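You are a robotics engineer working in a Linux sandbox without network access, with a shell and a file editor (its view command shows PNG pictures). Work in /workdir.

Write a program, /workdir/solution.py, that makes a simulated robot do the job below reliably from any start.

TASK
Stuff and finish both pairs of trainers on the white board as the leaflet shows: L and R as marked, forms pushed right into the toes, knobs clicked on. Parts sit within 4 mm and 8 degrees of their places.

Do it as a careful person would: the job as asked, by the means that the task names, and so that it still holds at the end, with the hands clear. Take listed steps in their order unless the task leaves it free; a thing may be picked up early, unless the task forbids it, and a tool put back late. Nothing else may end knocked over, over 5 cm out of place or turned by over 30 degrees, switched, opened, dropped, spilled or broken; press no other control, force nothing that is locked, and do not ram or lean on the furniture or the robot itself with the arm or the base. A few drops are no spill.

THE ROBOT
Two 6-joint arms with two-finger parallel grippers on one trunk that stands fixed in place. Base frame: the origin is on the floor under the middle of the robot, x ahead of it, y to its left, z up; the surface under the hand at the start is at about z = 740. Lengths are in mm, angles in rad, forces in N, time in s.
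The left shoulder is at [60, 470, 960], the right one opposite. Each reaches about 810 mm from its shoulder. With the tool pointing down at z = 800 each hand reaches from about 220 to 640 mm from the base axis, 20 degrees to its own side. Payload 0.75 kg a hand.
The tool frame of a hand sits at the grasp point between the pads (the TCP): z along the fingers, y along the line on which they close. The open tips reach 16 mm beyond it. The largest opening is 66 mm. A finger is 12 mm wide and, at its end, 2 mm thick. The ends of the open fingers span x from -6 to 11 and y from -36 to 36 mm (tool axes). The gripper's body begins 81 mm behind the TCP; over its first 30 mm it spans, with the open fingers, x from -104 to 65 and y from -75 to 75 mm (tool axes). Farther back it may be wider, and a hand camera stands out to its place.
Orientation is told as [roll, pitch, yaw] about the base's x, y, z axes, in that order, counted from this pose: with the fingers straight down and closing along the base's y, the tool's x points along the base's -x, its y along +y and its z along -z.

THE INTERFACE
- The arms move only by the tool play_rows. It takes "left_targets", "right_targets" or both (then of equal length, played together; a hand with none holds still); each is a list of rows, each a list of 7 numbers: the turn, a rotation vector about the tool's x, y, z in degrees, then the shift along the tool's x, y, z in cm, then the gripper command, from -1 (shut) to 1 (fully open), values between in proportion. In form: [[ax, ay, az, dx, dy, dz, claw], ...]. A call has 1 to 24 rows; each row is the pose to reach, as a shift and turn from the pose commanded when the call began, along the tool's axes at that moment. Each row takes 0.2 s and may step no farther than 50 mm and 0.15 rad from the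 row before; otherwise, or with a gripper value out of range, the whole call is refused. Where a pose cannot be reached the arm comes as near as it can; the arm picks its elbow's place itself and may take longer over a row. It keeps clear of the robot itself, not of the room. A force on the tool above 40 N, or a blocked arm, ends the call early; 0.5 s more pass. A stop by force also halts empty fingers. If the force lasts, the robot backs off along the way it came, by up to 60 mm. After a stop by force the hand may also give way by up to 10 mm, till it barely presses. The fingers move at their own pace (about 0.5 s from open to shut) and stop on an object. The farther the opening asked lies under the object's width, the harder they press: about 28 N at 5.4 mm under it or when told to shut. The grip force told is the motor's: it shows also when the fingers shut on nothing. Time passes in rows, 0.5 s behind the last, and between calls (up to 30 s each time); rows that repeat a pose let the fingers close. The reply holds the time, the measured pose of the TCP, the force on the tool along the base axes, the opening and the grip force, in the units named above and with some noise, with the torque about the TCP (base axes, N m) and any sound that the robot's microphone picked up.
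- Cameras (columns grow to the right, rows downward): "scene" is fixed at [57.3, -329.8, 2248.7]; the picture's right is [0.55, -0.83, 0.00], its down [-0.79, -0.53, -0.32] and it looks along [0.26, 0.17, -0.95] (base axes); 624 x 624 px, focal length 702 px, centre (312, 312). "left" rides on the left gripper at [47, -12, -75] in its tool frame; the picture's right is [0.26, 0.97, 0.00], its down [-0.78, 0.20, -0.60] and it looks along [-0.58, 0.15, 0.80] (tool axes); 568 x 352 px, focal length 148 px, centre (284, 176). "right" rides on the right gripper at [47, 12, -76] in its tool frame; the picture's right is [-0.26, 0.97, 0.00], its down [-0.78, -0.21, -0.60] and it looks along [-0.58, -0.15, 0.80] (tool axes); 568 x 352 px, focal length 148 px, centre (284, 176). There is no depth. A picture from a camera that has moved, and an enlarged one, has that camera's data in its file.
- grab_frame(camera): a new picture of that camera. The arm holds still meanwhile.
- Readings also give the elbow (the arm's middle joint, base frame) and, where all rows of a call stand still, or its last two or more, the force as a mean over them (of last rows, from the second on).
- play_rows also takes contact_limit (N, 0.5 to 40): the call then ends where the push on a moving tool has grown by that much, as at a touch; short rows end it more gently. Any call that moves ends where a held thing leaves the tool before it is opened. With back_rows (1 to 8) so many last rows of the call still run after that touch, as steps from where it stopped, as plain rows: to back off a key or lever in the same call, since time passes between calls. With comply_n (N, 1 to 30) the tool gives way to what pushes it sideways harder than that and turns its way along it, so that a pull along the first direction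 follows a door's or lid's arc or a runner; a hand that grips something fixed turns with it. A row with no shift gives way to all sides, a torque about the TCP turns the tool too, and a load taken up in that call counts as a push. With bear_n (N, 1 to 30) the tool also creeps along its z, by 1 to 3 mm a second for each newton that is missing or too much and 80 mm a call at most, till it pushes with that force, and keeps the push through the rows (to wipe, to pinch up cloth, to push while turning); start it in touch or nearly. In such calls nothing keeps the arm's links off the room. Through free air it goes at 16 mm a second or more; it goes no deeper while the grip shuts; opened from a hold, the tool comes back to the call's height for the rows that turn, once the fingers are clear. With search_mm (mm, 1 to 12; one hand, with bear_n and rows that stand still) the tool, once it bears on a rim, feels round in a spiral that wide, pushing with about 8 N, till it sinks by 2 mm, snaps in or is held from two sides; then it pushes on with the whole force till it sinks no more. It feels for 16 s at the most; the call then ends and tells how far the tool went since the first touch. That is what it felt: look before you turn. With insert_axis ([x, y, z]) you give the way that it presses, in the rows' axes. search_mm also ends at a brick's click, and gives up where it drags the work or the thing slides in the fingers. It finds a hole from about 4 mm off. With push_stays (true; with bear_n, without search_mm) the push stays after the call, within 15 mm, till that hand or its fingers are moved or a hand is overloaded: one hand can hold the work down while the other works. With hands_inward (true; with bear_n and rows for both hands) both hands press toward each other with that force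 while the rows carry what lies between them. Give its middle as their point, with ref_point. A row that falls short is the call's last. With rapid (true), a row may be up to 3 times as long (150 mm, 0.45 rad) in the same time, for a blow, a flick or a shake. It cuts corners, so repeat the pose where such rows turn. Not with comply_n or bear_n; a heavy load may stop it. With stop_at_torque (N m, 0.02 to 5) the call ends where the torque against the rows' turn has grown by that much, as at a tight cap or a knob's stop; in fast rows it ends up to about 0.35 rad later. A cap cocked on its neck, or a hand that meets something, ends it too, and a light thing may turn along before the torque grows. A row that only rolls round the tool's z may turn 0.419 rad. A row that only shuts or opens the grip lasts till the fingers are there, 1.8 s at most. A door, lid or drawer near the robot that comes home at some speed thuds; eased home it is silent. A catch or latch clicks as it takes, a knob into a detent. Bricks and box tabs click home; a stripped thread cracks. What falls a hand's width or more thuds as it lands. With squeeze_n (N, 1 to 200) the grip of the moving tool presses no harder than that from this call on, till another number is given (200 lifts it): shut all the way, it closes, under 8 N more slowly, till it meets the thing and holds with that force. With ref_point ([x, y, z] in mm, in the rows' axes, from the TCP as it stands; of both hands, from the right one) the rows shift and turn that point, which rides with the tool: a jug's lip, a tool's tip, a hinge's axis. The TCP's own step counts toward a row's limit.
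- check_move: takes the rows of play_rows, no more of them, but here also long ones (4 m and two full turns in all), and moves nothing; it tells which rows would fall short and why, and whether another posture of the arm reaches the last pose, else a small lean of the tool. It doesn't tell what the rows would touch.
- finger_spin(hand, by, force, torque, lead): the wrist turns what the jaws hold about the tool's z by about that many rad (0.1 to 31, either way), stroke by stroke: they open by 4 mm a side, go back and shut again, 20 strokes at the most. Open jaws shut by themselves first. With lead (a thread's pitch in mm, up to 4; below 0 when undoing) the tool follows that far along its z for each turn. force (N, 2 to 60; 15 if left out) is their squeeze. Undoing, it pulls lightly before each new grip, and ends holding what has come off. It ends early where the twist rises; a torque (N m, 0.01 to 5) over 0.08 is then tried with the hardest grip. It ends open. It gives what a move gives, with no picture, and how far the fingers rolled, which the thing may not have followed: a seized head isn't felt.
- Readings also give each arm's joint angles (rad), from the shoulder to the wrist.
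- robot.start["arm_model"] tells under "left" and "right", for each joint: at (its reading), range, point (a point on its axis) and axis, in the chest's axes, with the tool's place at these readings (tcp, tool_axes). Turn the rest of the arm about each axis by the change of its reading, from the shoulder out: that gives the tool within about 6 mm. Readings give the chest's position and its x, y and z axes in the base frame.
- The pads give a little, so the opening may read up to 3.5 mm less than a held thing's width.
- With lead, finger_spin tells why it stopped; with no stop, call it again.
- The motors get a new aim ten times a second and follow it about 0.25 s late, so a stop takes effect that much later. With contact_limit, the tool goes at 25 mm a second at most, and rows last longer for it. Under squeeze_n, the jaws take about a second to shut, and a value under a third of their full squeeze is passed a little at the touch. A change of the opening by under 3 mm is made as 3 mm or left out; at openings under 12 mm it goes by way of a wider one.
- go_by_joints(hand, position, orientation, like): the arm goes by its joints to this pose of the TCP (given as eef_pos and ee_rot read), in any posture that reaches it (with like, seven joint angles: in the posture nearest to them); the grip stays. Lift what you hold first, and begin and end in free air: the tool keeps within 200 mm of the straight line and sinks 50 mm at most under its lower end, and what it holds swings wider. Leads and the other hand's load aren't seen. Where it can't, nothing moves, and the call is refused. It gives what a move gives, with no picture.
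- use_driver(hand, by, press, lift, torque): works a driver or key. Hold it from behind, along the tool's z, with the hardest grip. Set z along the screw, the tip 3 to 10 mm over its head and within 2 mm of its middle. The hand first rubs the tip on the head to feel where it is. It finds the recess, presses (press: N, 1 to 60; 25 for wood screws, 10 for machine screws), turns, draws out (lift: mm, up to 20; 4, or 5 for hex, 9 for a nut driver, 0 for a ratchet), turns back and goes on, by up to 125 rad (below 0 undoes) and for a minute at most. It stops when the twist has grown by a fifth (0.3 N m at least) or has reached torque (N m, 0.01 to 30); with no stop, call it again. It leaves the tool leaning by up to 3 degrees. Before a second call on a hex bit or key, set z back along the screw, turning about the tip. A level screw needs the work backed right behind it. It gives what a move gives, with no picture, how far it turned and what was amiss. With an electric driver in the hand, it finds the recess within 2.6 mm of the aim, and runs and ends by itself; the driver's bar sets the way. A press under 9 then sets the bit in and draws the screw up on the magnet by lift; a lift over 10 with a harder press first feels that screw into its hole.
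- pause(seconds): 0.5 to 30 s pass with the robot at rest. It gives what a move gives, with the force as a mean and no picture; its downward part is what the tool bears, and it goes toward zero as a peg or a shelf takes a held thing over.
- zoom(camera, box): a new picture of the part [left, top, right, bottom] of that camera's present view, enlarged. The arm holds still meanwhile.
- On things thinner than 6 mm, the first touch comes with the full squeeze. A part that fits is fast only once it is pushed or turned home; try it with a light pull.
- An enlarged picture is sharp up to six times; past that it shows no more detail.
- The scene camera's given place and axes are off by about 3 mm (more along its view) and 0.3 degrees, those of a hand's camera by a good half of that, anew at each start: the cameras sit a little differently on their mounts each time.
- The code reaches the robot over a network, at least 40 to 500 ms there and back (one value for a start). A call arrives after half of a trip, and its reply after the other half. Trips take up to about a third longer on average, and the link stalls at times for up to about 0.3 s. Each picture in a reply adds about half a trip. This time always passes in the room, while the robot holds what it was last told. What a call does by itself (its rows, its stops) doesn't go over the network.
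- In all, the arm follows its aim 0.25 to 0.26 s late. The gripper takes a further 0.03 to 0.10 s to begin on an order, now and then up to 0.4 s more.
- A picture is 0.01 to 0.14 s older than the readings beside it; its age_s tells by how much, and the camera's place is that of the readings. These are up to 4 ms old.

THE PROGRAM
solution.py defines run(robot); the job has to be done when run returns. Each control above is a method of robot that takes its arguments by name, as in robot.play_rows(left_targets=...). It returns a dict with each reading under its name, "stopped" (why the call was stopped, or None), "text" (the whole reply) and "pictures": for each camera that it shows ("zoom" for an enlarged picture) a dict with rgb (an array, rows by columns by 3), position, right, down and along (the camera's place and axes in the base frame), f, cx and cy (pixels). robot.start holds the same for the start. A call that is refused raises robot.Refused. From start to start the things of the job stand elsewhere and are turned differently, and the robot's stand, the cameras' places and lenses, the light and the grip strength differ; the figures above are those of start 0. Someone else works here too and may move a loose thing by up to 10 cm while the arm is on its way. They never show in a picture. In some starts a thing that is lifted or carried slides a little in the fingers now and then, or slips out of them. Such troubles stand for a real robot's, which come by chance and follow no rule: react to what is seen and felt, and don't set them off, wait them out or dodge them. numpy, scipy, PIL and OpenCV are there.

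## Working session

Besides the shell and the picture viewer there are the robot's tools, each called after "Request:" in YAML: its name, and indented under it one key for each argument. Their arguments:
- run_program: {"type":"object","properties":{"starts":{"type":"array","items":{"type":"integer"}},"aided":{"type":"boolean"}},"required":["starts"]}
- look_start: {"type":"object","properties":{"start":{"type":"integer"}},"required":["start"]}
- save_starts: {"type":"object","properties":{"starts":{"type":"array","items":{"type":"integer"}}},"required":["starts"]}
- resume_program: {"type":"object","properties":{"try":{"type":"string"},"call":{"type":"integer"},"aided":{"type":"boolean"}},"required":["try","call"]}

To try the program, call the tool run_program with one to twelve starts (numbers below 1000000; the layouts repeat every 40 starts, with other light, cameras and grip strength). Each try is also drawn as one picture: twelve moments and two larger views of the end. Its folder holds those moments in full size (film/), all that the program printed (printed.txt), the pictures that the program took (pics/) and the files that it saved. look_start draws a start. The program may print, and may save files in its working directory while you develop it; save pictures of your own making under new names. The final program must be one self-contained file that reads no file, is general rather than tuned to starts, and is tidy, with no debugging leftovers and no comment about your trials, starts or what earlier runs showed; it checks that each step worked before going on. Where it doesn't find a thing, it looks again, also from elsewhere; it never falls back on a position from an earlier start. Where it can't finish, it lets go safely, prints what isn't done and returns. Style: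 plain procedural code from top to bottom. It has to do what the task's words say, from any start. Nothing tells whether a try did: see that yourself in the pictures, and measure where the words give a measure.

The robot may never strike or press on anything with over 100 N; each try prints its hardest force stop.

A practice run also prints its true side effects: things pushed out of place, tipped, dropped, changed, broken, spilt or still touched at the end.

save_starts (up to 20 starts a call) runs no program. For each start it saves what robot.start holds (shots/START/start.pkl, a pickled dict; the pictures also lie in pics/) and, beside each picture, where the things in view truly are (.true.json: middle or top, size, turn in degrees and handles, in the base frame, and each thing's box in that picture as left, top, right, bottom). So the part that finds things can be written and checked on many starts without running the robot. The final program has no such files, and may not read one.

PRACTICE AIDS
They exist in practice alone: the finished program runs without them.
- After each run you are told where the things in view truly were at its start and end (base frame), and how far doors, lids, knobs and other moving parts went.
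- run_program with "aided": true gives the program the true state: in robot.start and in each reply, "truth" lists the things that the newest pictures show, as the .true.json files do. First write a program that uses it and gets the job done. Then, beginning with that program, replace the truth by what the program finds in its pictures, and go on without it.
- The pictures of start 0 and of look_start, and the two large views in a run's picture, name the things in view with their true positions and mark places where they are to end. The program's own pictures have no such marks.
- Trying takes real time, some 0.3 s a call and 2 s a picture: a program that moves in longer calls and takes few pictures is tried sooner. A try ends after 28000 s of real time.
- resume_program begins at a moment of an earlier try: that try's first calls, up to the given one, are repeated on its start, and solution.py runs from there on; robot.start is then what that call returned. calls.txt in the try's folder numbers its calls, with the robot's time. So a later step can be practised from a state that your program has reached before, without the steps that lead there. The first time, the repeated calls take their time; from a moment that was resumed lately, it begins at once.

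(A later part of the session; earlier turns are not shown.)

```bash
cd /workdir; cp -r src bak/src_16; grep -v "^fingers" runs/083_start343/log.txt | cut -c1-220 | head -120
```

```text
[275] STEP 8 drag_form (0,) cpu 0
[275]   fingers 0.0 left
[278]   sight black L shoe True 83/92 (7.4 149.0 8.0 @1.5)  moved [ 3.3 -1.3] 
[283]   sight black L shoe True 60/77 (10.8 154.6 8.0 @-2.5) LIFT 16 moved [3.4 5.6] 
[288]   sight black L shoe True 25/82 (10.8 154.3 8.9 @-2.7) LIFT 20 moved [ 0.  -0.3] 
[293]   sight black L shoe True 37/78 (11.6 159.2 8.0 @-2.0) LIFT 28 moved [0.8 4.9] 
[298]   sight black L shoe False 18/63 (11.6 159.2 8.0 @-2.0) LIFT 40 moved [0. 0.] 
[303]   sight black L shoe False 9/114 (11.6 159.2 8.0 @-2.0) LIFT 28 moved [0. 0.] 
[308]   sight black L shoe False 15/51 (11.6 159.2 8.0 @-2.0) LIFT 12 moved [0. 0.] 
[313]   sight black L shoe False 18/53 (11.6 159.2 8.0 @-2.0) LIFT 40 moved [0. 0.] 
[318]   sight black L shoe False 13/74 (11.6 159.2 8.0 @-2.0) LIFT 36 moved [0. 0.] 
[323]   sight black L shoe False 12/72 (11.6 159.2 8.0 @-2.0) LIFT 40 moved [0. 0.] 
[328]   sight black L shoe False 12/80 (11.6 159.2 8.0 @-2.0) LIFT 36 moved [0. 0.] 
[333]   sight black L shoe False 21/82 (11.6 159.2 8.0 @-2.0) LIFT 40 moved [0. 0.] 
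[338]   sight black L shoe False 22/88 (11.6 159.2 8.0 @-2.0) LIFT 28 moved [0. 0.] 
[343]   sight black L shoe False 20/94 (11.6 159.2 8.0 @-2.0) LIFT 4 moved [0. 0.] 
[348]   sight black L shoe False 24/89 (11.6 159.2 8.0 @-2.0) LIFT 8 moved [0. 0.] 
[356]   dragged -62.8,-15,67 -42.1,-8,62 -57.1,-15,63 -43.6,-14,63 -58.5,-17,61 -42.0,-14,63 -58.7,-15,59 -48.8,-14,60 -65.9,-12,57 -45.3,-6,58 -55.9,-5,55 -45.1,-1,58 -56.8,-3,55 -42.0,1,59 -57.8,-2,54 -41.3,6,60 -55.8,
[356] CHECKPOINT 09 call 356 clock 554.0
[356] STEP 9 push_form (0,) cpu 15
[356]   fingers 0.0 left
[358]   sight black L shoe True 17/114 (26.3 137.6 12.2 @-16.9)  moved [ 14.7 -21.6] 
[361]   sight black L shoe True 15/97 (25.8 137.9 12.5 @-16.9)  moved [-0.5  0.2] 
[372]   sight black L shoe True 22/101 (29.5 136.3 12.4 @-16.3)  moved [ 3.7 -1.5] 
[376]   sight black L shoe True 38/84 (29.0 136.4 12.9 @-16.5)  moved [-0.5  0.1] 
[377]   RESULT seen False 
[379]   sight black L shoe True 36/96 (29.8 135.9 12.1 @-16.5)  moved [ 0.8 -0.5] 
[380]   RESULT seen False 
[380]   pushed False -46.8,-1,41 -30.8,-0,27 -22.5,-3,26 -21.0,-0,26 -18.9,0,28 -15.7,1,31 -13.2,2,36 -16.2,1,38 -12.8,0,37 -26.2,-3,26 -24.7,0,27 -22.6,1,29 -19.4,1,32 -16.8,2,37 -19.7,2,39 -16.4,1,37 next [-16.9 -10.5 
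[380]  leg black L shoe cost 3.3 left 226 to (3.3 150.0 8.0 @0.0) 
[382]   sight black L shoe True 97/116 (28.6 136.5 12.9 @-16.5)  moved [-1.3  0.6] 
[393]   held width 18.7 q [ 0.66  0.81  1.01 -0.08  0.78  0.21] 
[397]   let go dp [ 0.5 -0.2  0.4] dr [ 0.1 -0.1 -0.2] 18.7
[400]   sight black L shoe True 100/118 (3.2 149.4 8.0 @0.1)  moved [-0.1 -0.6] 
[400]   pushed False  next [-16.9 -10.5   2. ]
[400]   fingers 0.0 left
[402]   sight black L shoe True 89/104 (3.2 149.7 8.0 @0.1)  moved [0.  0.3] 
[405]   sight black L shoe True 69/79 (3.1 149.4 8.0 @0.1)  moved [-0.1 -0.3] 
[416]   sight black L shoe True 78/108 (4.3 149.3 8.0 @0.0)  moved [ 1.2 -0.1] 
[420]   sight black L shoe True 62/114 (5.3 149.3 8.0 @-0.1)  moved [1. 0.] 
[421]   RESULT seen False 
[423]   sight black L shoe True 56/114 (5.6 149.1 8.0 @-0.1)  moved [ 0.3 -0.2] 
[424]   RESULT seen False 
[424]   pushed False -45.0,1,41 -32.5,-1,27 -22.5,-2,25 -20.7,1,26 -17.7,-1,28 -14.9,-1,33 -12.1,2,37 -14.4,1,39 -11.2,1,38 -23.6,-2,25 -21.9,1,26 -18.9,-0,28 -16.1,-1,33 -13.3,2,37 -15.6,1,39 -12.4,1,38 next [-12.9  -9.
[424]   fingers 0.0 left
[427]   sight black L shoe True 79/109 (4.6 149.3 8.0 @-0.1)  moved [-1.   0.2] 
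[430]   sight black L shoe True 70/78 (4.7 149.5 8.0 @0.1)  moved [0.1 0.2] 
[441]   sight black L shoe True 88/109 (5.6 148.5 8.0 @0.5)  moved [ 0.9 -1. ] 
[445]   sight black L shoe True 95/114 (5.8 147.9 7.9 @0.1)  moved [ 0.2 -0.6] 
[446]   RESULT seen False 
[448]   sight black L shoe True 63/114 (7.0 148.3 8.0 @0.7)  moved [1.2 0.4] 
[449]   RESULT seen False 
[449]   pushed False -44.7,1,41 -32.7,-0,27 -23.7,-2,25 -18.2,-1,28 -14.1,-1,34 -13.2,-0,36 -11.1,2,39 -14.0,2,42 -9.9,-0,42 -24.6,-1,25 -19.0,0,28 -14.9,0,34 -14.0,1,36 -11.9,3,39 -14.8,3,42 -10.8,1,42 next [-11.3  -8.7
[449]   fingers 0.0 left
[452]   sight black L shoe True 85/109 (6.0 148.5 8.0 @0.4)  moved [-1.   0.2] 
[455]   sight black L shoe True 65/78 (6.1 148.4 8.0 @0.5)  moved [ 0.1 -0.1] 
[466]   sight black L shoe True 77/109 (6.3 148.3 8.0 @0.6)  moved [ 0.1 -0.1] 
[470]   sight black L shoe True 74/114 (7.9 148.1 8.0 @0.4)  moved [ 1.6 -0.1] 
[471]   RESULT seen False 
[473]   sight black L shoe True 56/114 (6.9 147.9 8.0 @0.3)  moved [-1.  -0.3] 
[474]   RESULT seen False 
[474]   pushed False -45.2,1,41 -31.9,-1,27 -23.0,-2,25 -17.9,-0,30 -12.7,-1,37 -11.2,0,38 -10.4,2,40 -13.0,-0,42 -11.5,1,39 -23.2,-1,25 -18.1,-0,30 -12.8,-1,37 -11.3,0,38 -10.5,2,40 -13.2,0,42 -11.6,1,39 next [-11.   -8
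[474]   fingers 0.0 left
[477]   sight black L shoe True 83/107 (6.5 148.2 8.0 @0.5)  moved [-0.4  0.4] 
[480]   sight black L shoe True 68/78 (6.6 148.2 8.0 @0.5)  moved [ 0.1 -0. ] 
[491]   sight black L shoe True 79/107 (7.2 147.5 8.0 @0.8)  moved [ 0.6 -0.7] 
[495]   sight black L shoe True 55/114 (8.0 147.9 8.0 @0.8)  moved [0.8 0.3] 
[496]   RESULT seen False 
[498]   sight black L shoe True 88/114 (6.9 147.6 7.6 @0.8)  moved [-1.1 -0.3] 
[499]   RESULT seen False 
[499]   pushed False -45.5,1,41 -32.3,-1,27 -24.1,-2,27 -17.8,1,31 -12.6,-2,37 -11.2,1,39 -10.0,2,41 -12.9,1,44 -9.4,0,42 -24.7,-2,27 -18.4,2,31 -13.2,-1,37 -11.9,2,39 -10.6,2,41 -13.5,2,44 -10.0,1,42 next [-10.5  -7.5  
[499]   fingers 0.0 left
[502]   sight black L shoe True 84/105 (7.2 147.9 8.0 @0.7)  moved [0.4 0.4] 
[505]   sight black L shoe True 62/79 (7.2 147.6 8.0 @0.8)  moved [-0.  -0.3] 
[516]   sight black L shoe True 84/112 (7.0 147.3 8.0 @1.0)  moved [-0.2 -0.3] 
[520]   sight black L shoe True 66/114 (8.3 147.5 8.0 @0.8)  moved [1.3 0.2] 
[521]   RESULT seen False 
[523]   sight black L shoe True 58/114 (8.2 147.1 8.0 @0.9)  moved [-0.  -0.4] 
[524]   RESULT seen 24.9,-3.5,4.3 
[524]   pushed False -45.7,-1,41 -32.9,-1,28 -23.0,-2,26 -17.5,-0,30 -12.9,-1,37 -10.8,-0,39 -8.5,1,42 -12.5,1,43 -8.4,0,44 -22.8,-2,26 -17.2,0,30 -12.7,-0,37 -10.5,0,39 -8.3,2,42 -12.2,2,43 -8.2,1,44 next [-8.7 -4.   5.
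[524]   fingers 0.0 left
[527]   sight black L shoe True 81/107 (7.3 147.4 8.0 @0.9)  moved [-0.9  0.3] 
[530]   sight black L shoe True 66/78 (7.4 147.7 8.0 @1.0)  moved [0.  0.2] 
[541]   sight black L shoe True 80/108 (7.5 147.0 8.0 @1.1)  moved [ 0.1 -0.6] 
[545]   sight black L shoe True 66/114 (8.7 147.2 8.0 @0.7)  moved [1.2 0.2] 
[546]   RESULT seen False 
[548]   sight black L shoe True 93/114 (7.4 147.0 7.7 @0.9)  moved [-1.4 -0.2] 
[549]   RESULT seen False 
[549]   pushed True -45.1,0,41 -33.0,-1,27 -22.9,-3,27 -16.4,-2,32 -10.8,-2,40 -8.9,0,42 -6.4,3,44 -8.0,3,44 -5.6,4,42 -23.1,-2,27 -16.6,-1,32 -10.9,-1,40 -9.0,1,42 -6.5,4,44 -8.2,3,44 -5.7,5,42 next [-6.2 -4.   2. ]
[549] CHECKPOINT 10 call 549 clock 836.7
[549] STEP 10 seat_shoe (0,) cpu 24
[549]  leg black L shoe cost 3.3 left 215 to (3.3 150.0 8.0 @0.0) 
[551]   sight black L shoe True 98/139 (7.9 146.5 8.0 @1.0)  moved [ 0.5 -0.5] 
[568]   let go dp [-0.7  0.1  0.2] dr [-0.1  0.2  0.2] 18.7
[570]  leg black L shoe cost 3.2 left 215 to (3.3 150.0 8.0 @0.0) 
[572]   sight black L shoe True 99/129 (2.1 150.7 8.0 @-0.4)  moved [-1.2  0.7] 
[572] CHECKPOINT 11 call 572 clock 861.9
[572] STEP 11 keep_form (0,) cpu 24
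[575]   sight black L shoe True 76/114 (2.4 150.9 8.0 @-0.2)  moved [0.3 0.3] 
[576]   RESULT seen False 
[578]   sight black L shoe True 76/114 (2.3 150.7 8.0 @-0.3)  moved [-0.1 -0.2] 
[579]   RESULT seen False 
```

```bash
cd /workdir; cat src/8_job.py
```

```text
# ---------------------------------------------------------------- the steps
# Each of them does one round of work and tells whether the step is done.

PAIRS = (("black", "L"), ("black", "R"), ("orange", "L"), ("orange", "R"))


def the(kind, *which):
    if not known(kind, *which):
        raise Trouble("the %s is not to be seen" % " ".join([*which, kind]))
    return known(kind, *which)[0]


def shoe_of(bay):
    return the("shoe", *PAIRS[bay])


def is_near(T, goal, distance, angle):
    return norm((T - goal)[:2, 3]) < distance and abs(wrap(heading(T) - heading(goal))) < angle


def in_the_way(thing, T):
    """The loose things that take up room which the thing needs at pose T."""
    needed = set(zip(*cells_of(apply(T, SOLID[thing.kind]))))
    return [other for other in S.things if other is not thing and not other.placed and other.kind != "card"
            and len(needed.intersection(zip(*cells_of(solid_of(other))))) > 8]


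def steady(bay):
    """Whether the shoe still stands firm where it is worked on. If not, it is brought back there."""
    shoe = shoe_of(bay)
    if is_near(shoe.pose, S.stands[bay], 16, 10 * DEG) and shoe.pose[2, 2] > np.cos(3 * DEG):
        return True
    shift_to(shoe, [from_over(S.stands[bay])])
    return False


def seat_shoe(bay):
    """Bring a shoe to its bay, look at it there and set it right."""
    shoe, goal = shoe_of(bay), bay_pose(bay)
    S.stands[bay] = goal
    for other in in_the_way(shoe, goal):
        spots = resting_places(other, room_without(other), other.pose)
        shift_to(other, [spot for spot in spots if spot.path[-1][2, 3] == TABLE])
        return False
    leg = plan(shoe, [from_over(goal)])
    if leg is None:
        raise Trouble("no way is free for the %s" % name_of(shoe))
    go_over(leg)
    shoe.placed = is_near(shoe.pose, goal, min(1.5 + 0.15 * shoe.resets, 2.8), 2.5 * DEG) and sits_level(shoe.pose)
    shoe.resets = 0 if shoe.placed else shoe.resets + 1
    if shoe.placed:
        return True
    if is_near(shoe.pose, goal, 10, 6 * DEG):
        take(leg, 12)
        set_down(leg, goal)
    else:
        fetch(leg)
        set_down(leg, leg.path[-1])
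    return False


def pass_ahead():
    """Move the orange left shoe to its own side now, if the black pair would bar its way."""
    shoe, second, goal = shoe_of(2), shoe_of(1), bay_pose(2)
    now, second.pose = second.pose, bay_pose(1)
    later = plan(shoe, [from_over(goal)])
    second.pose, y = now, (inv(S.board) @ shoe.pose)[1, 3]
    if y < -230 or y > 230 and later is not None and later.cost < 6:
        return True
    spots = [spot for spot in resting_places(shoe, room_without(shoe), goal)
             if is_near(spot.path[-1], S.board @ shift(y=-350), 130, 35 * DEG)]
    return not spots or plan(shoe, spots) is None or shift_to(shoe, spots)


def leg_for(kind, places, bay):
    """The next leg for a form or knob for a bay, shared out so that the later bays are served well too."""
    the(kind)
    shoes = [shoe_of(i) for i in range(bay, 4)]
    legs = [[plan(thing, places(shoe), shoe) for thing in known(kind)] for shoe in shoes]
    costs = np.array([[40 if leg is None else leg.cost for leg in row] for row in legs], float)
    costs[0] = 1.2 * costs[0] - 1000
    return legs[0][linear_sum_assignment(costs)[1][0]]


def aim_anew(leg, shoe):
    """Look past the held thing at the shoe that it goes into, and correct its path."""
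    path = inv(shoe.pose) @ leg.path
    if not sight(leg.hand, shoe, 4):
        reach(leg.hand, shoe.pose @ shift(-80, 0, 25) @ path[0] @ leg.grip)
        confirm(leg.hand, shoe)
        reach(leg.hand, shoe.pose @ path[0] @ leg.grip)
    leg.path = shoe.pose @ path


def bring_near(bay):
    """Stand the shoe beside the board if it cannot be stuffed well in its bay."""
    shoe, _ = shoe_of(bay), the("form")
    cost = stuffing_cost(shoe, shoe.pose) - 2 * REGRIP if shoe.placed else np.inf
    spots = [spot for spot in work_places(shoe) if spot.cost < cost] if cost > 0 else []
    if np.isfinite(cost) and (not spots or plan(shoe, spots) is None):
        return True
    shoe.placed = False
    arrived, S.stands[bay] = shift_to(shoe, spots), shoe.pose
    return arrived and sits_level(shoe.pose) and any(is_near(shoe.pose, spot.path[-1], 8, 8 * DEG) for spot in spots)


def put_form(bay):
    """Slip a form into the shoe, round end first."""
    if bay in S.stuffed or not steady(bay):
        return bay in S.stuffed
    shoe, leg = shoe_of(bay), leg_for("form", form_places, bay)
    if not advance(leg):
        return False
    aim_anew(leg, shoe)
    path = leg.path @ leg.grip
    settle(leg.hand, path[0])
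    press(leg.hand, *path[1:], step=5)
    if apart(where(leg.hand), path[-1]) > 8 or S.arm[leg.hand].width < 40:
        press(leg.hand, *path[-2::-1], step=6)
        raise Trouble("the form does not go into the %s" % name_of(shoe))
    forget(leg.thing)
    S.stuffed.add(bay)
    let_go(leg, leg.path[-1], leg.path[0])
    return True


def fingers_into(shoe, choices):
    """Bring shut fingers over the collar; gives the hand and its path in the shoe."""
    cost, hand, path = plan_fingers(shoe, choices)
    if not np.isfinite(cost):
        raise Trouble("no hand gets into the %s" % name_of(shoe))
    reach(hand, shoe.pose @ path[0], 0)
    confirm(hand, shoe)
    return hand, path


def fingertip(shoe, T):
    return (inv(shoe.pose) @ T @ TIP)[:3, 3]


def steer(hand, shoe, path):
    """Follow poses in a shoe one by one, working off what the fingers drift aside. Gives the poses reached."""
    aside, reached = 0.0, []
    for T in path:
        press(hand, shoe.pose @ shift(y=aside) @ T, step=3)
        reached.append(where(hand))
        aside = np.clip(aside + 0.7 * ((T @ TIP)[1, 3] - fingertip(shoe, reached[-1])[1]), -2.5, 2.5)
    return reached


def look_into(shoe):
    """The form's pose in the shoe as it is seen from behind, or None."""
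    for aside in (0, 12 * DEG):
        turn, lean = grid((0, -12, 12), (15, 28)).T * DEG
        hand = go_to_look(shoe.pose @ pose(rz(turn)) @ tool((-60, 0, 120), 0.0, lean), 3 * abs(abs(turn) - aside))
        if hand is not None and sight(hand, shoe):
            form = form_in(look(hand, box_corners(shoe.pose, (-25, -22, 15), (0, 22, 50))), shoe)
            if form is not None:
                return form
    return None


def check_form(bay):
    """Look for a form that the fingers do not feel. If it is not in the shoe, another one has to go in."""
    if look_into(shoe_of(bay)) is None:
        S.stuffed.discard(bay)
        raise Trouble("no form is in the %s" % name_of(shoe_of(bay)))
    S.felt.add(bay)
    return False


def drag_form(bay):
    """Stroke the form forward until the fingers drop in behind it, and push it under the tongue."""
    if not (put_form(bay) and steady(bay)):
        return False
    shoe = shoe_of(bay)
    hand, (outside, over, down, ahead, up, *push) = fingers_into(shoe, STROKES)
    bias = np.sin(2 * (bearing(hand, shoe.pose[:3, 3]) - heading(shoe.pose)))
    drift = OUTWARD[shoe.side] * np.clip(5 - 6 * OUTWARD[shoe.side] * bias, 1, 9)
    aside = drift - 4 * bias
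    for _ in range(16):
        glide(hand, shoe.pose @ over, step=9)
        press(hand, shoe.pose @ down, step=4)
        start = fingertip(shoe, where(hand))
        if start[2] < 47 and bay not in S.felt:
            glide(hand, shoe.pose @ outside)
            return check_form(bay)
        S.felt.add(bay)
        if start[2] < 47:
            steer(hand, shoe, push)
            glide(hand, shoe.pose @ up, shoe.pose @ outside, step=8)
            return True
        press(hand, shoe.pose @ shift(y=aside) @ ahead, step=16)
        aside -= np.clip(0.7 * ((fingertip(shoe, where(hand)) - start)[1] - drift), -2, 2)
        glide(hand, shoe.pose @ up, step=8)
        sight(hand, shoe)
    glide(hand, shoe.pose @ outside)
    raise Trouble("the form does not move in the %s" % name_of(shoe))


def push_form(bay):
    """Push the form toward the toe and look at it. Each push is aimed by what was seen, a little short of the end."""
    if not steady(bay):
        return False
    shoe = shoe_of(bay)
    meet, depth, drift = S.pushes.get(bay, FIRST_PUSH)
    hand, path = fingers_into(shoe, [push_steps(meet, depth, drift)])
    press(hand, *shoe.pose @ path[1:3], step=6)
    if fingertip(shoe, where(hand))[2] > 47:
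        glide(hand, shoe.pose @ path[0])
        drag_form(bay)
        return False
    press(hand, shoe.pose @ path[3], step=4)
    sight(hand, shoe)
    press(hand, *shoe.pose @ path[4:6], step=3)
    if fingertip(shoe, where(hand))[2] > 33:
        glide(hand, *shoe.pose @ path[[4, 1, 0]], step=9)
        drag_form(bay)
        return False
    reached = steer(hand, shoe, path[6:13])
    press(hand, *shoe.pose @ path[13:], step=6)
    glide(hand, shoe.pose @ path[0], step=9)
    confirm(hand, shoe)
    deepest = max(fingertip(shoe, T)[0] for T in reached)
    felt, form = FORM_AHEAD + FORM_GAIN * deepest, look_into(shoe)
    short = FORM_HOME - (felt if form is None else min(form[0, 3], felt + 6))
    askew = form is not None and abs(form[1, 3]) > 2.2 and short > -0.3 and depth < -6
    drift = 2 if form is None else np.clip(OUTWARD[shoe.side] * (33 * heading(form) - 1.9 * form[1, 3]), -4, 5)
    depth = np.clip(deepest + 0.7 * short / FORM_GAIN + 0.7, depth + 0.6, min(depth + 4.5, -4))
    S.pushes[bay], S.pushed_at = (np.clip(deepest - 0.5, -18, depth - 2), depth, drift), S.stands[bay]
    return short < 0.9 and not askew


def keep_form(bay):
    """Look whether the form is still home now that the shoe is in its bay. If it has slid back, push it anew."""
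    for slack in (2.5, 3.2, 4):
        form = look_into(shoe_of(bay))
        if form is None or form[0, 3] > FORM_HOME - slack:
            return True
        S.pushes[bay], S.stands[bay], shoe_of(bay).placed = FIRST_PUSH, S.pushed_at, False
        if not all([persist(step, bay, recover=survey) for step in (push_form, seat_shoe)]):
            break
    raise Trouble("the form does not stay in the toe of the %s" % name_of(shoe_of(bay)))


def click_knob(bay):
    """Set a knob on the shoe's post and press until it is heard to snap."""
    if bay in S.knobbed or not steady(bay):
        return bay in S.knobbed
    shoe, leg = shoe_of(bay), leg_for("knob", knob_places, bay)
    if not advance(leg):
        return False
    aim_anew(leg, shoe)
    end, S.snapped = leg.path[-1], False
    T = lower_into(leg, end, apply(shoe.pose, POST)[2] + 0.4)
    for beyond in (22, 30, 38, 46):
        if not S.snapped:
            press(leg.hand, shift(z=-beyond) @ T, step=4)
    press(leg.hand, shift(z=1) @ where(leg.hand), step=12)
    if not S.snapped:
        glide(leg.hand, leg.path[0] @ leg.grip, step=6)
        raise Trouble("the knob does not click on the %s" % name_of(shoe))
    forget(leg.thing)
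    S.knobbed.add(bay)
    shoe.knob = True
    let_go(leg, end, shift(z=HOVER) @ end)
    return True


def hang_ring(colour):
    """Lower a ring over its peg, let go and look at it."""
    ring, rest = the("ring", colour), S.board @ shift(*PEGS[colour], BOARD_TOP)
    ring.placed = apart(ring.pose, rest) < 6
    if not ring.placed:
        leg = plan(ring, ring_places(colour))
        if advance(leg):
            lower_into(leg, leg.path[-1], TABLE + PEG_TOP)
            let_go(leg, rest, leg.path[0])
            confirm(leg.hand, ring)
    return ring.placed


def ease_stand(kind, *which):
    """Shift the card's stand a little if a ring, or the card itself, cannot be brought home well as it stands."""
    card, thing = the("card"), the(kind, *which)
    places = card_places() if thing is card else ring_places(thing.colour)
    S.stand_was = card.pose if S.stand_was is None else S.stand_was
    cost = cost_with(card, card.pose, thing, places)
    if cost < 7 or not in_stand(card):
        return True
    spots = [from_over(T, cost_with(card, T, thing, places)) for T in stand_poses(card, S.stand_was)]
    spots = [spot for spot in spots if spot.cost < cost - 2]
    return not spots or plan(card, spots, grips=stand_grips()) is None or shift_to(card, spots, stand_grips())


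def foot_in_mouth(leg, side):
    """How deep the held card is seen to reach into the slot, and its gap to the end wall on one side.

    It can slide and swivel in the fingers.
    """
    measure_grip(leg)
    points = apply(inv(S.board) @ where(leg.hand) @ inv(leg.grip), SOLID["card"])
    foot = points[points[:, 2] < SLOT_TOP - 1]
    if not len(foot) or abs(foot[:, 0].mean() - SLOT) > 4.5:
        return 0.0, 0.0
    return SLOT_TOP - foot[:, 2].min(), np.clip(26 - np.max(side * foot[:, 1]), 0, 4)


def put_card(card):
    """Lower the card into the slot. A tipped one is slid to the end wall, so that it drops in when let go."""
    places = card_places()
    leg = plan(card, places)
    if not advance(leg):
        return
    hand, paths = leg.hand, np.stack([spot.path for spot in places], 1)
    for aside in SPIRAL[:10]:
        measure_grip(leg)
        costs = path_costs(hand, room_without(card), paths @ leg.grip, leg.grips.parting) + [spot.cost for spot in places]
        if not np.isfinite(costs.min()):
            break
        over, end = paths[:, costs.argmin()]
        glide(hand, over @ leg.grip)
        arrived = dip(leg, shift(0.7) @ aside @ end, TABLE + SLOT_TOP + 1)
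        depth, gap = foot_in_mouth(leg, np.sign(end[1, 2]))
        if depth > (1 if arrived else 4.5):
            swing = np.clip(16 * end[1, 2], -1, 1) * (4.7 + gap) / norm(end[:2, 3] - shoulder(hand)[:2])
            press(hand, nudge(np.r_[0, 0, swing, 0, 0, 0], shoulder(hand)) @ where(hand), step=2)
            return let_go(leg, where(hand) @ inv(leg.grip), over)
        glide(hand, shift(z=(over - end)[2, 3]) @ where(hand), step=6)
    raise Trouble("the card does not go into the slot as it is held")


def nudge_card(card):
    """Push the card upright with shut fingers."""
    cost, hand, (over, behind, pushed) = plan_nudge(card)
    if not np.isfinite(cost):
        raise Trouble("no hand gets behind the card")
    reach(hand, over, 0)
    glide(hand, behind)
    press(hand, pushed, step=2)
    glide(hand, behind, over, step=6)


def slot_card():
    """Look at the card if it is at the slot, and put it in or help it down as needed."""
    card = the("card")
    if not in_stand(card):
        toward, lean, back = grid((-30, -15, 0, 15, 30), (35, 45, 55), (80, 110, 140)).T
        hand = go_to_look(slot_pose() @ tool((0, 0, 75), toward * DEG, lean * DEG) @ shift(z=-back), back / 60)
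        if hand is None:
            raise Trouble("no hand gets a view of the slot")
        confirm(hand, card)
    in_slot = inv(slot_pose()) @ card.pose
    card.placed = not in_stand(card) and in_slot[2, 3] < 4 and in_slot[2, 2] > np.cos(7.5 * DEG)
    if not card.placed:
        (nudge_card if in_slot[0, 2] < -7 * DEG and not in_stand(card) else put_card)(card)
    return card.placed


def review(bay):
    """Check from above that a shoe has stayed in its place, and set it right if not."""
    shoe = shoe_of(bay)
    park(*SIDE)
    seen = locate(look("scene", solid_of(shoe)), shoe, 7)
    return seen and is_near(shoe.pose, bay_pose(bay), 2.8, 4 * DEG) or seat_shoe(bay)


def get_ready():
    S.room = bare_room()
    for hand in SIDE:
        calibrate(hand)
    survey()
    return True


def list_steps():
    """The job in the leaflet's order: what is to be done, the step and its arguments."""
    names = ["the %s %s trainer" % pair for pair in PAIRS]
    steps = [("finding the parts", get_ready)]
    for bay, name in enumerate(names):
        steps += [("making way", pass_ahead)] * (bay == 1) + [(name + " in its bay", seat_shoe, bay)]
    for bay, name in enumerate(names):
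        steps += [("a form in the toe of " + name, step, bay)
                  for step in (bring_near, put_form, drag_form, push_form, seat_shoe, keep_form)]
    for bay, name in enumerate(names):
        steps += [("a knob on " + name, step, bay) for step in (click_knob, seat_shoe)]
    for colour in PEGS:
        steps += [("making way", ease_stand, "ring", colour), ("the %s ring on its peg" % colour, hang_ring, colour)]
    steps += [("making way", ease_stand, "card"), ("the card in its slot", slot_card)]
    return steps + [("a last look at " + name, review, bay) for bay, name in enumerate(names)]


def persist(step, *arguments, recover=None):
    """Repeat a step until it is done, recovering after trouble. Tells whether it got done."""
    troubles, muddled = 0, False
    for _ in range(18):
        try:
            if muddled and recover:
                recover()
            muddled = False
            if step(*arguments):
                return True
        except (Trouble, S.robot.Refused, np.linalg.LinAlgError, cv2.error) as trouble:
            print("Trouble:", trouble)
            troubles, muddled = troubles + 1, True
            if troubles > 6:
                break
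    return False


def run(robot):
    start_arms(robot)
    start_cameras()
    S.things, S.missed_at, S.stand_was = [], None, None
    S.stuffed, S.felt, S.knobbed, S.stands, S.pushes = set(), set(), set(), {}, {}
    steps = list_steps()
    if persist(find_board):
        while steps and persist(*steps[0][1:], recover=survey):
            steps.pop(0)
        if not persist(clear_hands) and persist(unload):
            persist(clear_hands)
    print("Not done: " + "; ".join(dict.fromkeys(step[0] for step in steps)) if steps else "All done.")
```

```bash
cd /workdir; for d in runs/082_*; do echo $d $(grep -c "RESULT seen False" $d/log.txt) $(grep -c "RESULT seen" $d/log.txt); done; grep -A8 "keep_form" runs/082_*/log.txt | grep "RESULT seen False" | head; cat j.sh; cat build.sh; ls src dev 2>/dev/null
```

```text
runs/082_start19 0 15
runs/082_start327 0 18
runs/082_start336 0 17
runs/082_start343 0 0
runs/082_start361 0 0
runs/082_start363 0 19
runs/082_start366 0 15
runs/082_start374 0 18
runs/082_start378 0 18
runs/082_start380 0 16
runs/082_start383 0 16
runs/082_start388 0 18
#!/bin/bash
# ./j.sh [STOP] [RUN STEP] : development build of the whole job
cd /workdir
if [ -n "$2" ]; then R="('$2', $3)"; grep "CHECKPOINT $(printf %02d $3) " runs/$2/log.txt; else R=None; fi
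(echo "RESUME = $R; STOP = ${1:-99}; FORCE_AIDED = True"; cat exp/job.py) > /tmp/e.py; ./build.sh /tmp/e.py
#!/bin/bash
# ./build.sh exp/NAME.py -> solution.py (development build);  ./build.sh -> final build
cd /workdir
if [ -n "$1" ]; then cat src/*.py dev_tail.py "$1" > solution.py; else cat src/*.py > solution.py; fi
python3 -m py_compile solution.py && wc -l solution.py
src:
1_math.py
2_arm.py
3_vision.py
4_things.py
5_room.py
6_plan.py
7_go.py
8_job.py
```

```bash
cd /workdir; cat src/7_go.py
```

```text
# ---------------------------------------------------------------- going about

def beside(hand, way=1.3, out=260):
    """The posture with the arm turned that far to its own side and the hand that far out."""
    return inverse(hand, flat(*shoulder(hand)[:2], -way * SIDE[hand], 1020) @ tool((out, 0, 0)))


def parking_postures(hand):
    """Postures beside the table, first those that are near and hide little of it from the scene camera."""
    table, found = grid(np.arange(320, 700, 20), np.arange(-400, 401, 20), [TABLE]), []
    for way, out, cost in ((1.3, 260, 0), (1.9, 260, 0.12), (1.3, 520, 0.17), (1.9, 520, 0.2), (2.4, 520, 0.25)):
        view, q = make_view(S.robot.start["pictures"]["scene"], S.scene_place), beside(hand, way, out)
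        mask_arm(view, hand, q)
        found.append((cost - in_view(view, *pixels(view, table)).mean(), q))
    return [q for _, q in sorted(found, key=lambda f: f[0])]


def travel(hand, end):
    """Go to a posture by a clear route. An empty hand keeps above all that might lie on the table."""
    arm, leg = S.arm[hand], S.arm[hand].leg
    if leg is None:
        path = route(hand, arm.q, end, room_without(floor=100), 66)
    else:
        path = route(hand, arm.q, end, room_without(leg.thing), leg.grips.widths[1],
                     apply(inv(leg.grip), SOLID[leg.thing.kind][::7]), leg.thing.kind == "shoe")
    if path is None:
        raise Trouble("the %s hand has no clear way" % hand)
    follow(hand, path)
    if arm.lost:
        jump(hand, end)


def park(*hands):
    for hand in hands:
        if abs(S.arm[hand].q - S.arm[hand].parked).max() > 0.1:
            travel(hand, S.arm[hand].parked)


def reach(hand, T, opening=None):
    """Bring a hand to a pose in free air, with the other one out of the way. The fingers widen only there."""
    arm = S.arm[hand]
    park(*SIDE.keys() - {hand})
    if opening is not None:
        arm.claw = min(arm.claw, opening / 33 - 1)
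    travel(hand, joints_for(hand, T))
    if opening is not None and arm.claw < opening / 33 - 1:
        set_claw(hand, opening)


def swing_through(hand, *postures):
    """Go by the joints, high over a table that is not yet known, through the postures."""
    for q in postures:
        if S.arm[hand].lost or abs(S.arm[hand].q - q).max() > 0.1:
            jump(hand, q)


def find_board():
    """Find the board with the scene camera; if need be with the arms elsewhere, or near where a hand's camera sees it."""
    postures = {hand: parking_postures(hand) for hand in SIDE}
    for i in range(3):
        for hand, arm in S.arm.items():
            arm.parked = postures[hand][i]
            swing_through(hand, beside(hand), arm.parked)
        if fix_board(spot_board(look("scene"))):
            return True
    for hand, arm in S.arm.items():
        swing_through(hand, beside(hand), inverse(hand, tool([340, -100 * SIDE[hand], 1060], 0.0, -10 * DEG)))
        rough, arm.parked = spot_board(look(hand)), postures[hand][0]
        swing_through(hand, beside(hand), arm.parked)
        if fix_board(spot_board(look("scene", box_corners(rough, (-190, -260, 0), (190, 260, 20))))):
            return True
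    raise Trouble("the board is not to be seen")


def calibrate(hand):
    """Learn the arm's errors by looking at the empty board from several postures."""
    arm, middle = S.arm[hand], apply(S.board, [-30, -40 * SIDE[hand], TOP])
    way, room = bearing(hand, middle), room_without(floor=100)
    for aside, lean, roll in np.array([(0, 35, 0), (55, 35, -10), (0, 12, 70), (-55, 35, 10), (-35, 45, -50), (30, 45, 70),
                                       (0, 15, -30), (-30, 25, 0), (30, 25, 0), (0, 20, 30), (-70, 25, 0), (70, 25, 0)]) * DEG:
        T = tool(middle, way + aside, lean, roll) @ shift(z=-165 / np.cos(lean) ** 0.7)
        T = shift(*-max(norm(wrist(hand, T)) - 580, 0) * np.array([np.cos(way), np.sin(way), 0])) @ T
        if len(arm.sightings) < 7 and np.isfinite(strain(hand, T[None])) and hand_clearance(room, hand, T, 66) >= 15:
            reach(hand, T)
            view = look(hand, box_corners(S.board, (-130, -205, 0), (130, 205, 20)))
            sight_board(hand, view, (0.14, 0.07, 0.04, 0.03, 0)[min(len(arm.sightings), 4)])
    if len(arm.sightings) < 4:
        raise Trouble("the %s camera does not find the board" % hand)


# ---------------------------------------------------------------- keeping track of things

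def all_found():
    return not any(lacking(kind) for kind in ("shoe", "form", "knob", "ring", "card"))


def lose(thing):
    """Give up the known place of a thing."""
    forget(thing)
    S.missed_at = thing.pose[:3, 3]


def go_to_look(poses, costs=0.0):
    """Bring the open hand that gets there best to one of the poses. Gives that hand, or None."""
    room = room_without(floor=100)
    costs = costs + np.array([strain(hand, poses[None]) + crowding(hand_clearance(room, hand, poses, 66) - 5) for hand in SIDE])
    if not np.isfinite(costs.min()):
        return None
    side, k = np.unravel_index(costs.argmin(), costs.shape)
    reach(list(SIDE)[side], poses[k], 66)
    return list(SIDE)[side]


def look_from_above(spot):
    """A view of the table around a spot, or None."""
    hand = go_to_look(flat(*spot[:2], np.arange(24) * np.pi / 12) @ tool((-130, 0, 230), 0.0, -10 * DEG))
    return hand and look(hand, box_corners(flat(*spot[:2]), (-120, -120, 0), (120, 120, 40)))


def survey():
    """Find what is lacking: in the scene camera's view, then from above where that view is hidden or it was missed."""
    clear_hands()
    view = look_over_table()
    for thing in [t for t in S.things if t.kind == "shoe" or not t.placed]:
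        fit = refine([view], thing, thing.pose)
        if fit.shown > 30 and fit.share < 0.35:
            lose(thing)
    find_loose(view)
    spots = apply(S.board, grid((-170, -30, 90), np.arange(-520, 521, 130), [0]))
    seen = [in_view(view, *pixels(view, spot + block((-60, -60, 5), (60, 60, 5), 15))).mean() for spot in spots]
    far = 0.003 * spots[:, 0] if S.missed_at is None else 0.01 * norm(spots - S.missed_at)
    for spot in spots[np.argsort(seen + far)]:
        view = None if all_found() else look_from_above(spot)
        if view is not None:
            find_loose(view)


def sight(hand, thing, radius=7):
    """Measure a thing anew with the hand's camera. Tells whether it was there."""
    region = box_corners(thing.pose, (-10, -25, 55), (85, 25, 75)) if thing.kind == "shoe" else solid_of(thing)
    view = look(hand, np.vstack([region + 15, region - 15]))
    leg = S.arm[hand].leg
    if leg is not None:
        hide(view, apply(where(hand) @ inv(leg.grip), SOLID[leg.thing.kind] * 1.05))
    return locate(view, thing, radius) or locate(view, thing, 18)


def confirm(hand, thing):
    if not sight(hand, thing):
        lose(thing)
        raise Trouble("the %s is not where it was" % name_of(thing))


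# ---------------------------------------------------------------- picking up and setting down

def go_over(leg):
    """Hover over the thing and check where it is."""
    reach(leg.hand, shift(z=HOVER) @ leg.thing.pose @ leg.grip, leg.grips.opening)
    confirm(leg.hand, leg.thing)


def holds(leg):
    return leg.grips.widths[0] < S.arm[leg.hand].width < leg.grips.widths[1]


def check_hold(leg):
    if not holds(leg):
        raise Trouble("the %s is not held well" % name_of(leg.thing))


def measure_grip(leg):
    """Correct the grip by how the held thing shows in the hand's camera."""
    hand, thing = leg.hand, leg.thing
    T = where(hand) @ inv(leg.grip)
    view = look(hand, apply(T, np.vstack([SOLID[thing.kind] + 12, SOLID[thing.kind] - 12])))
    fit = align([view], lambda view, T: edges_of(thing, view, T), T, [0.06] * 3 + [3] * 3, (16, 11, 8, 5, 4, 3), view.hand[:3, 3])
    if fits(fit):
        leg.grip = inv(fit.pose) @ view.hand


def come_down(hand, T):
    glide(hand, shift(z=12) @ T)
    settle(hand, shift(z=12) @ T)
    glide(hand, T, step=5)


def take(leg, lift=HOVER):
    """Grip the thing that the hand hovers over and lift it."""
    hand, thing, arm = leg.hand, leg.thing, S.arm[leg.hand]
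    T = thing.pose @ leg.grip
    come_down(hand, T)
    settle(hand, T, 2.2, 3)
    miss = (inv(T) @ where(hand))[:3, 3]
    if norm(miss) > 5:
        raise Trouble("something keeps the hand from the %s" % name_of(thing))
    leg.grip, leg.origin, leg.taken, arm.leg = leg.grip @ shift(miss[0], 0, miss[2]), thing.pose, T, leg
    set_claw(hand, 0)
    if not holds(leg):
        let_go(leg, thing.pose, shift(z=HOVER) @ thing.pose)
        thing.misses.append((hand, T))
        raise Trouble("the fingers miss the %s" % name_of(thing))
    arm.load = float(thing.kind == "shoe")
    glide(hand, shift(z=min(lift, 20)) @ T, step=6)
    glide(hand, shift(z=lift) @ T)
    check_hold(leg)


def fetch(leg):
    """Pick the thing up and carry it to the start of its path."""
    take(leg)
    reach(leg.hand, leg.path[0] @ leg.grip)
    check_hold(leg)


def let_go(leg, T, away):
    """Open the fingers on the thing at pose T and withdraw to where it would have the pose away."""
    hand, arm = leg.hand, S.arm[leg.hand]
    leg.thing.pose, arm.leg, arm.load = T, None, 0.0
    set_claw(hand, leg.grips.parting)
    for _ in range(4):
        if arm.width < leg.grips.parting - 3:
            # The fingers have spread against something and would take it along.
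            set_claw(hand, leg.grips.widths[0])
            glide(hand, shift(z=4) @ where(hand))
            set_claw(hand, leg.grips.parting)
    glide(hand, away @ leg.grip, step=9)


def set_down(leg, T):
    come_down(leg.hand, T @ leg.grip)
    S.arm[leg.hand].load = 0.0
    settle(leg.hand, T @ leg.grip, 1.0, 3)
    let_go(leg, T, shift(z=HOVER) @ T)


def advance(leg):
    """Do one leg. Tells whether the thing now hangs over its goal."""
    if leg is None:
        raise Trouble("no grip and no way are free")
    go_over(leg)
    fetch(leg)
    if not leg.last:
        set_down(leg, leg.path[-1])
    return leg.last


def shift_to(thing, places, grips=None):
    """Do one leg toward one of the places on the table. Tells whether the thing has been set down there."""
    leg = plan(thing, places, grips=grips) if places else None
    if advance(leg):
        set_down(leg, leg.path[-1])
        confirm(leg.hand, thing)
    return leg.last


SPIRAL = np.array([shift(*1.5 * n ** 0.5 * rz(2.4 * n)[:2, 0]) for n in range(19)])


def dip(leg, end, rim):
    """Lower the held thing from just over a rim to its end pose. Tells whether the hand got there."""
    hand, T = leg.hand, end @ leg.grip
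    over = shift(z=rim + 4 - apply(end, SOLID[leg.thing.kind])[:, 2].min()) @ T
    if not (holds(leg) and allowed(joints_for(hand, np.array([over, T])), 0.01).all()):
        return False
    glide(hand, over, step=8)
    settle(hand, over, 1.0)
    press(hand, shift(z=-1.5) @ T, step=3)
    return holds(leg) and where(hand)[2, 3] < T[2, 3] + 3


def seek(leg, end, rim):
    """Dip the held thing around its end pose until it goes in. Gives the hand's pose there, or None."""
    return next((aside @ end @ leg.grip for aside in SPIRAL if dip(leg, aside @ end, rim)), None)


def lower_into(leg, end, rim):
    T = seek(leg, end, rim)
    if T is None:
        raise Trouble("the %s does not go in" % name_of(leg.thing))
    return T


def put_back(leg):
    """Return the held thing to where it was taken. One that has swivelled is turned back as far as the arm can."""
    swivelled = pose((leg.taken @ inv(leg.grip))[:3, :3], leg.origin[:3, 3])
    for share in (0, 0.5, 1):
        over, T = from_over(between(leg.origin, swivelled, share)).path
        if np.isfinite(strain(leg.hand, np.array([over, T]) @ leg.grip)):
            break
    reach(leg.hand, over @ leg.grip)
    if leg.thing.kind == "card" and seek(leg, T, T[2, 3] + 15) is not None:
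        let_go(leg, T, over)
    else:
        set_down(leg, T)


def unload():
    """Set down what a hand still holds, right below it."""
    for hand, arm in S.arm.items():
        if arm.leg is not None:
            T = where(hand) @ inv(arm.leg.grip)
            points = apply(T, SOLID[arm.leg.thing.kind])
            drop = shift(z=np.max(room_without(arm.leg.thing)[cells_of(points)][:, 0] - points[:, 2]))
            press(hand, drop @ where(hand), step=5)
            let_go(arm.leg, drop @ T, T)
    return True


def clear_hands():
    """Leave nothing in the hands and take them out of the way."""
    for arm in S.arm.values():
        if arm.leg is not None and arm.width > 4:
            put_back(arm.leg)
        elif arm.leg is not None:
            lose(arm.leg.thing)
            arm.leg, arm.load = None, 0.0
    park(*SIDE)
    return True
```

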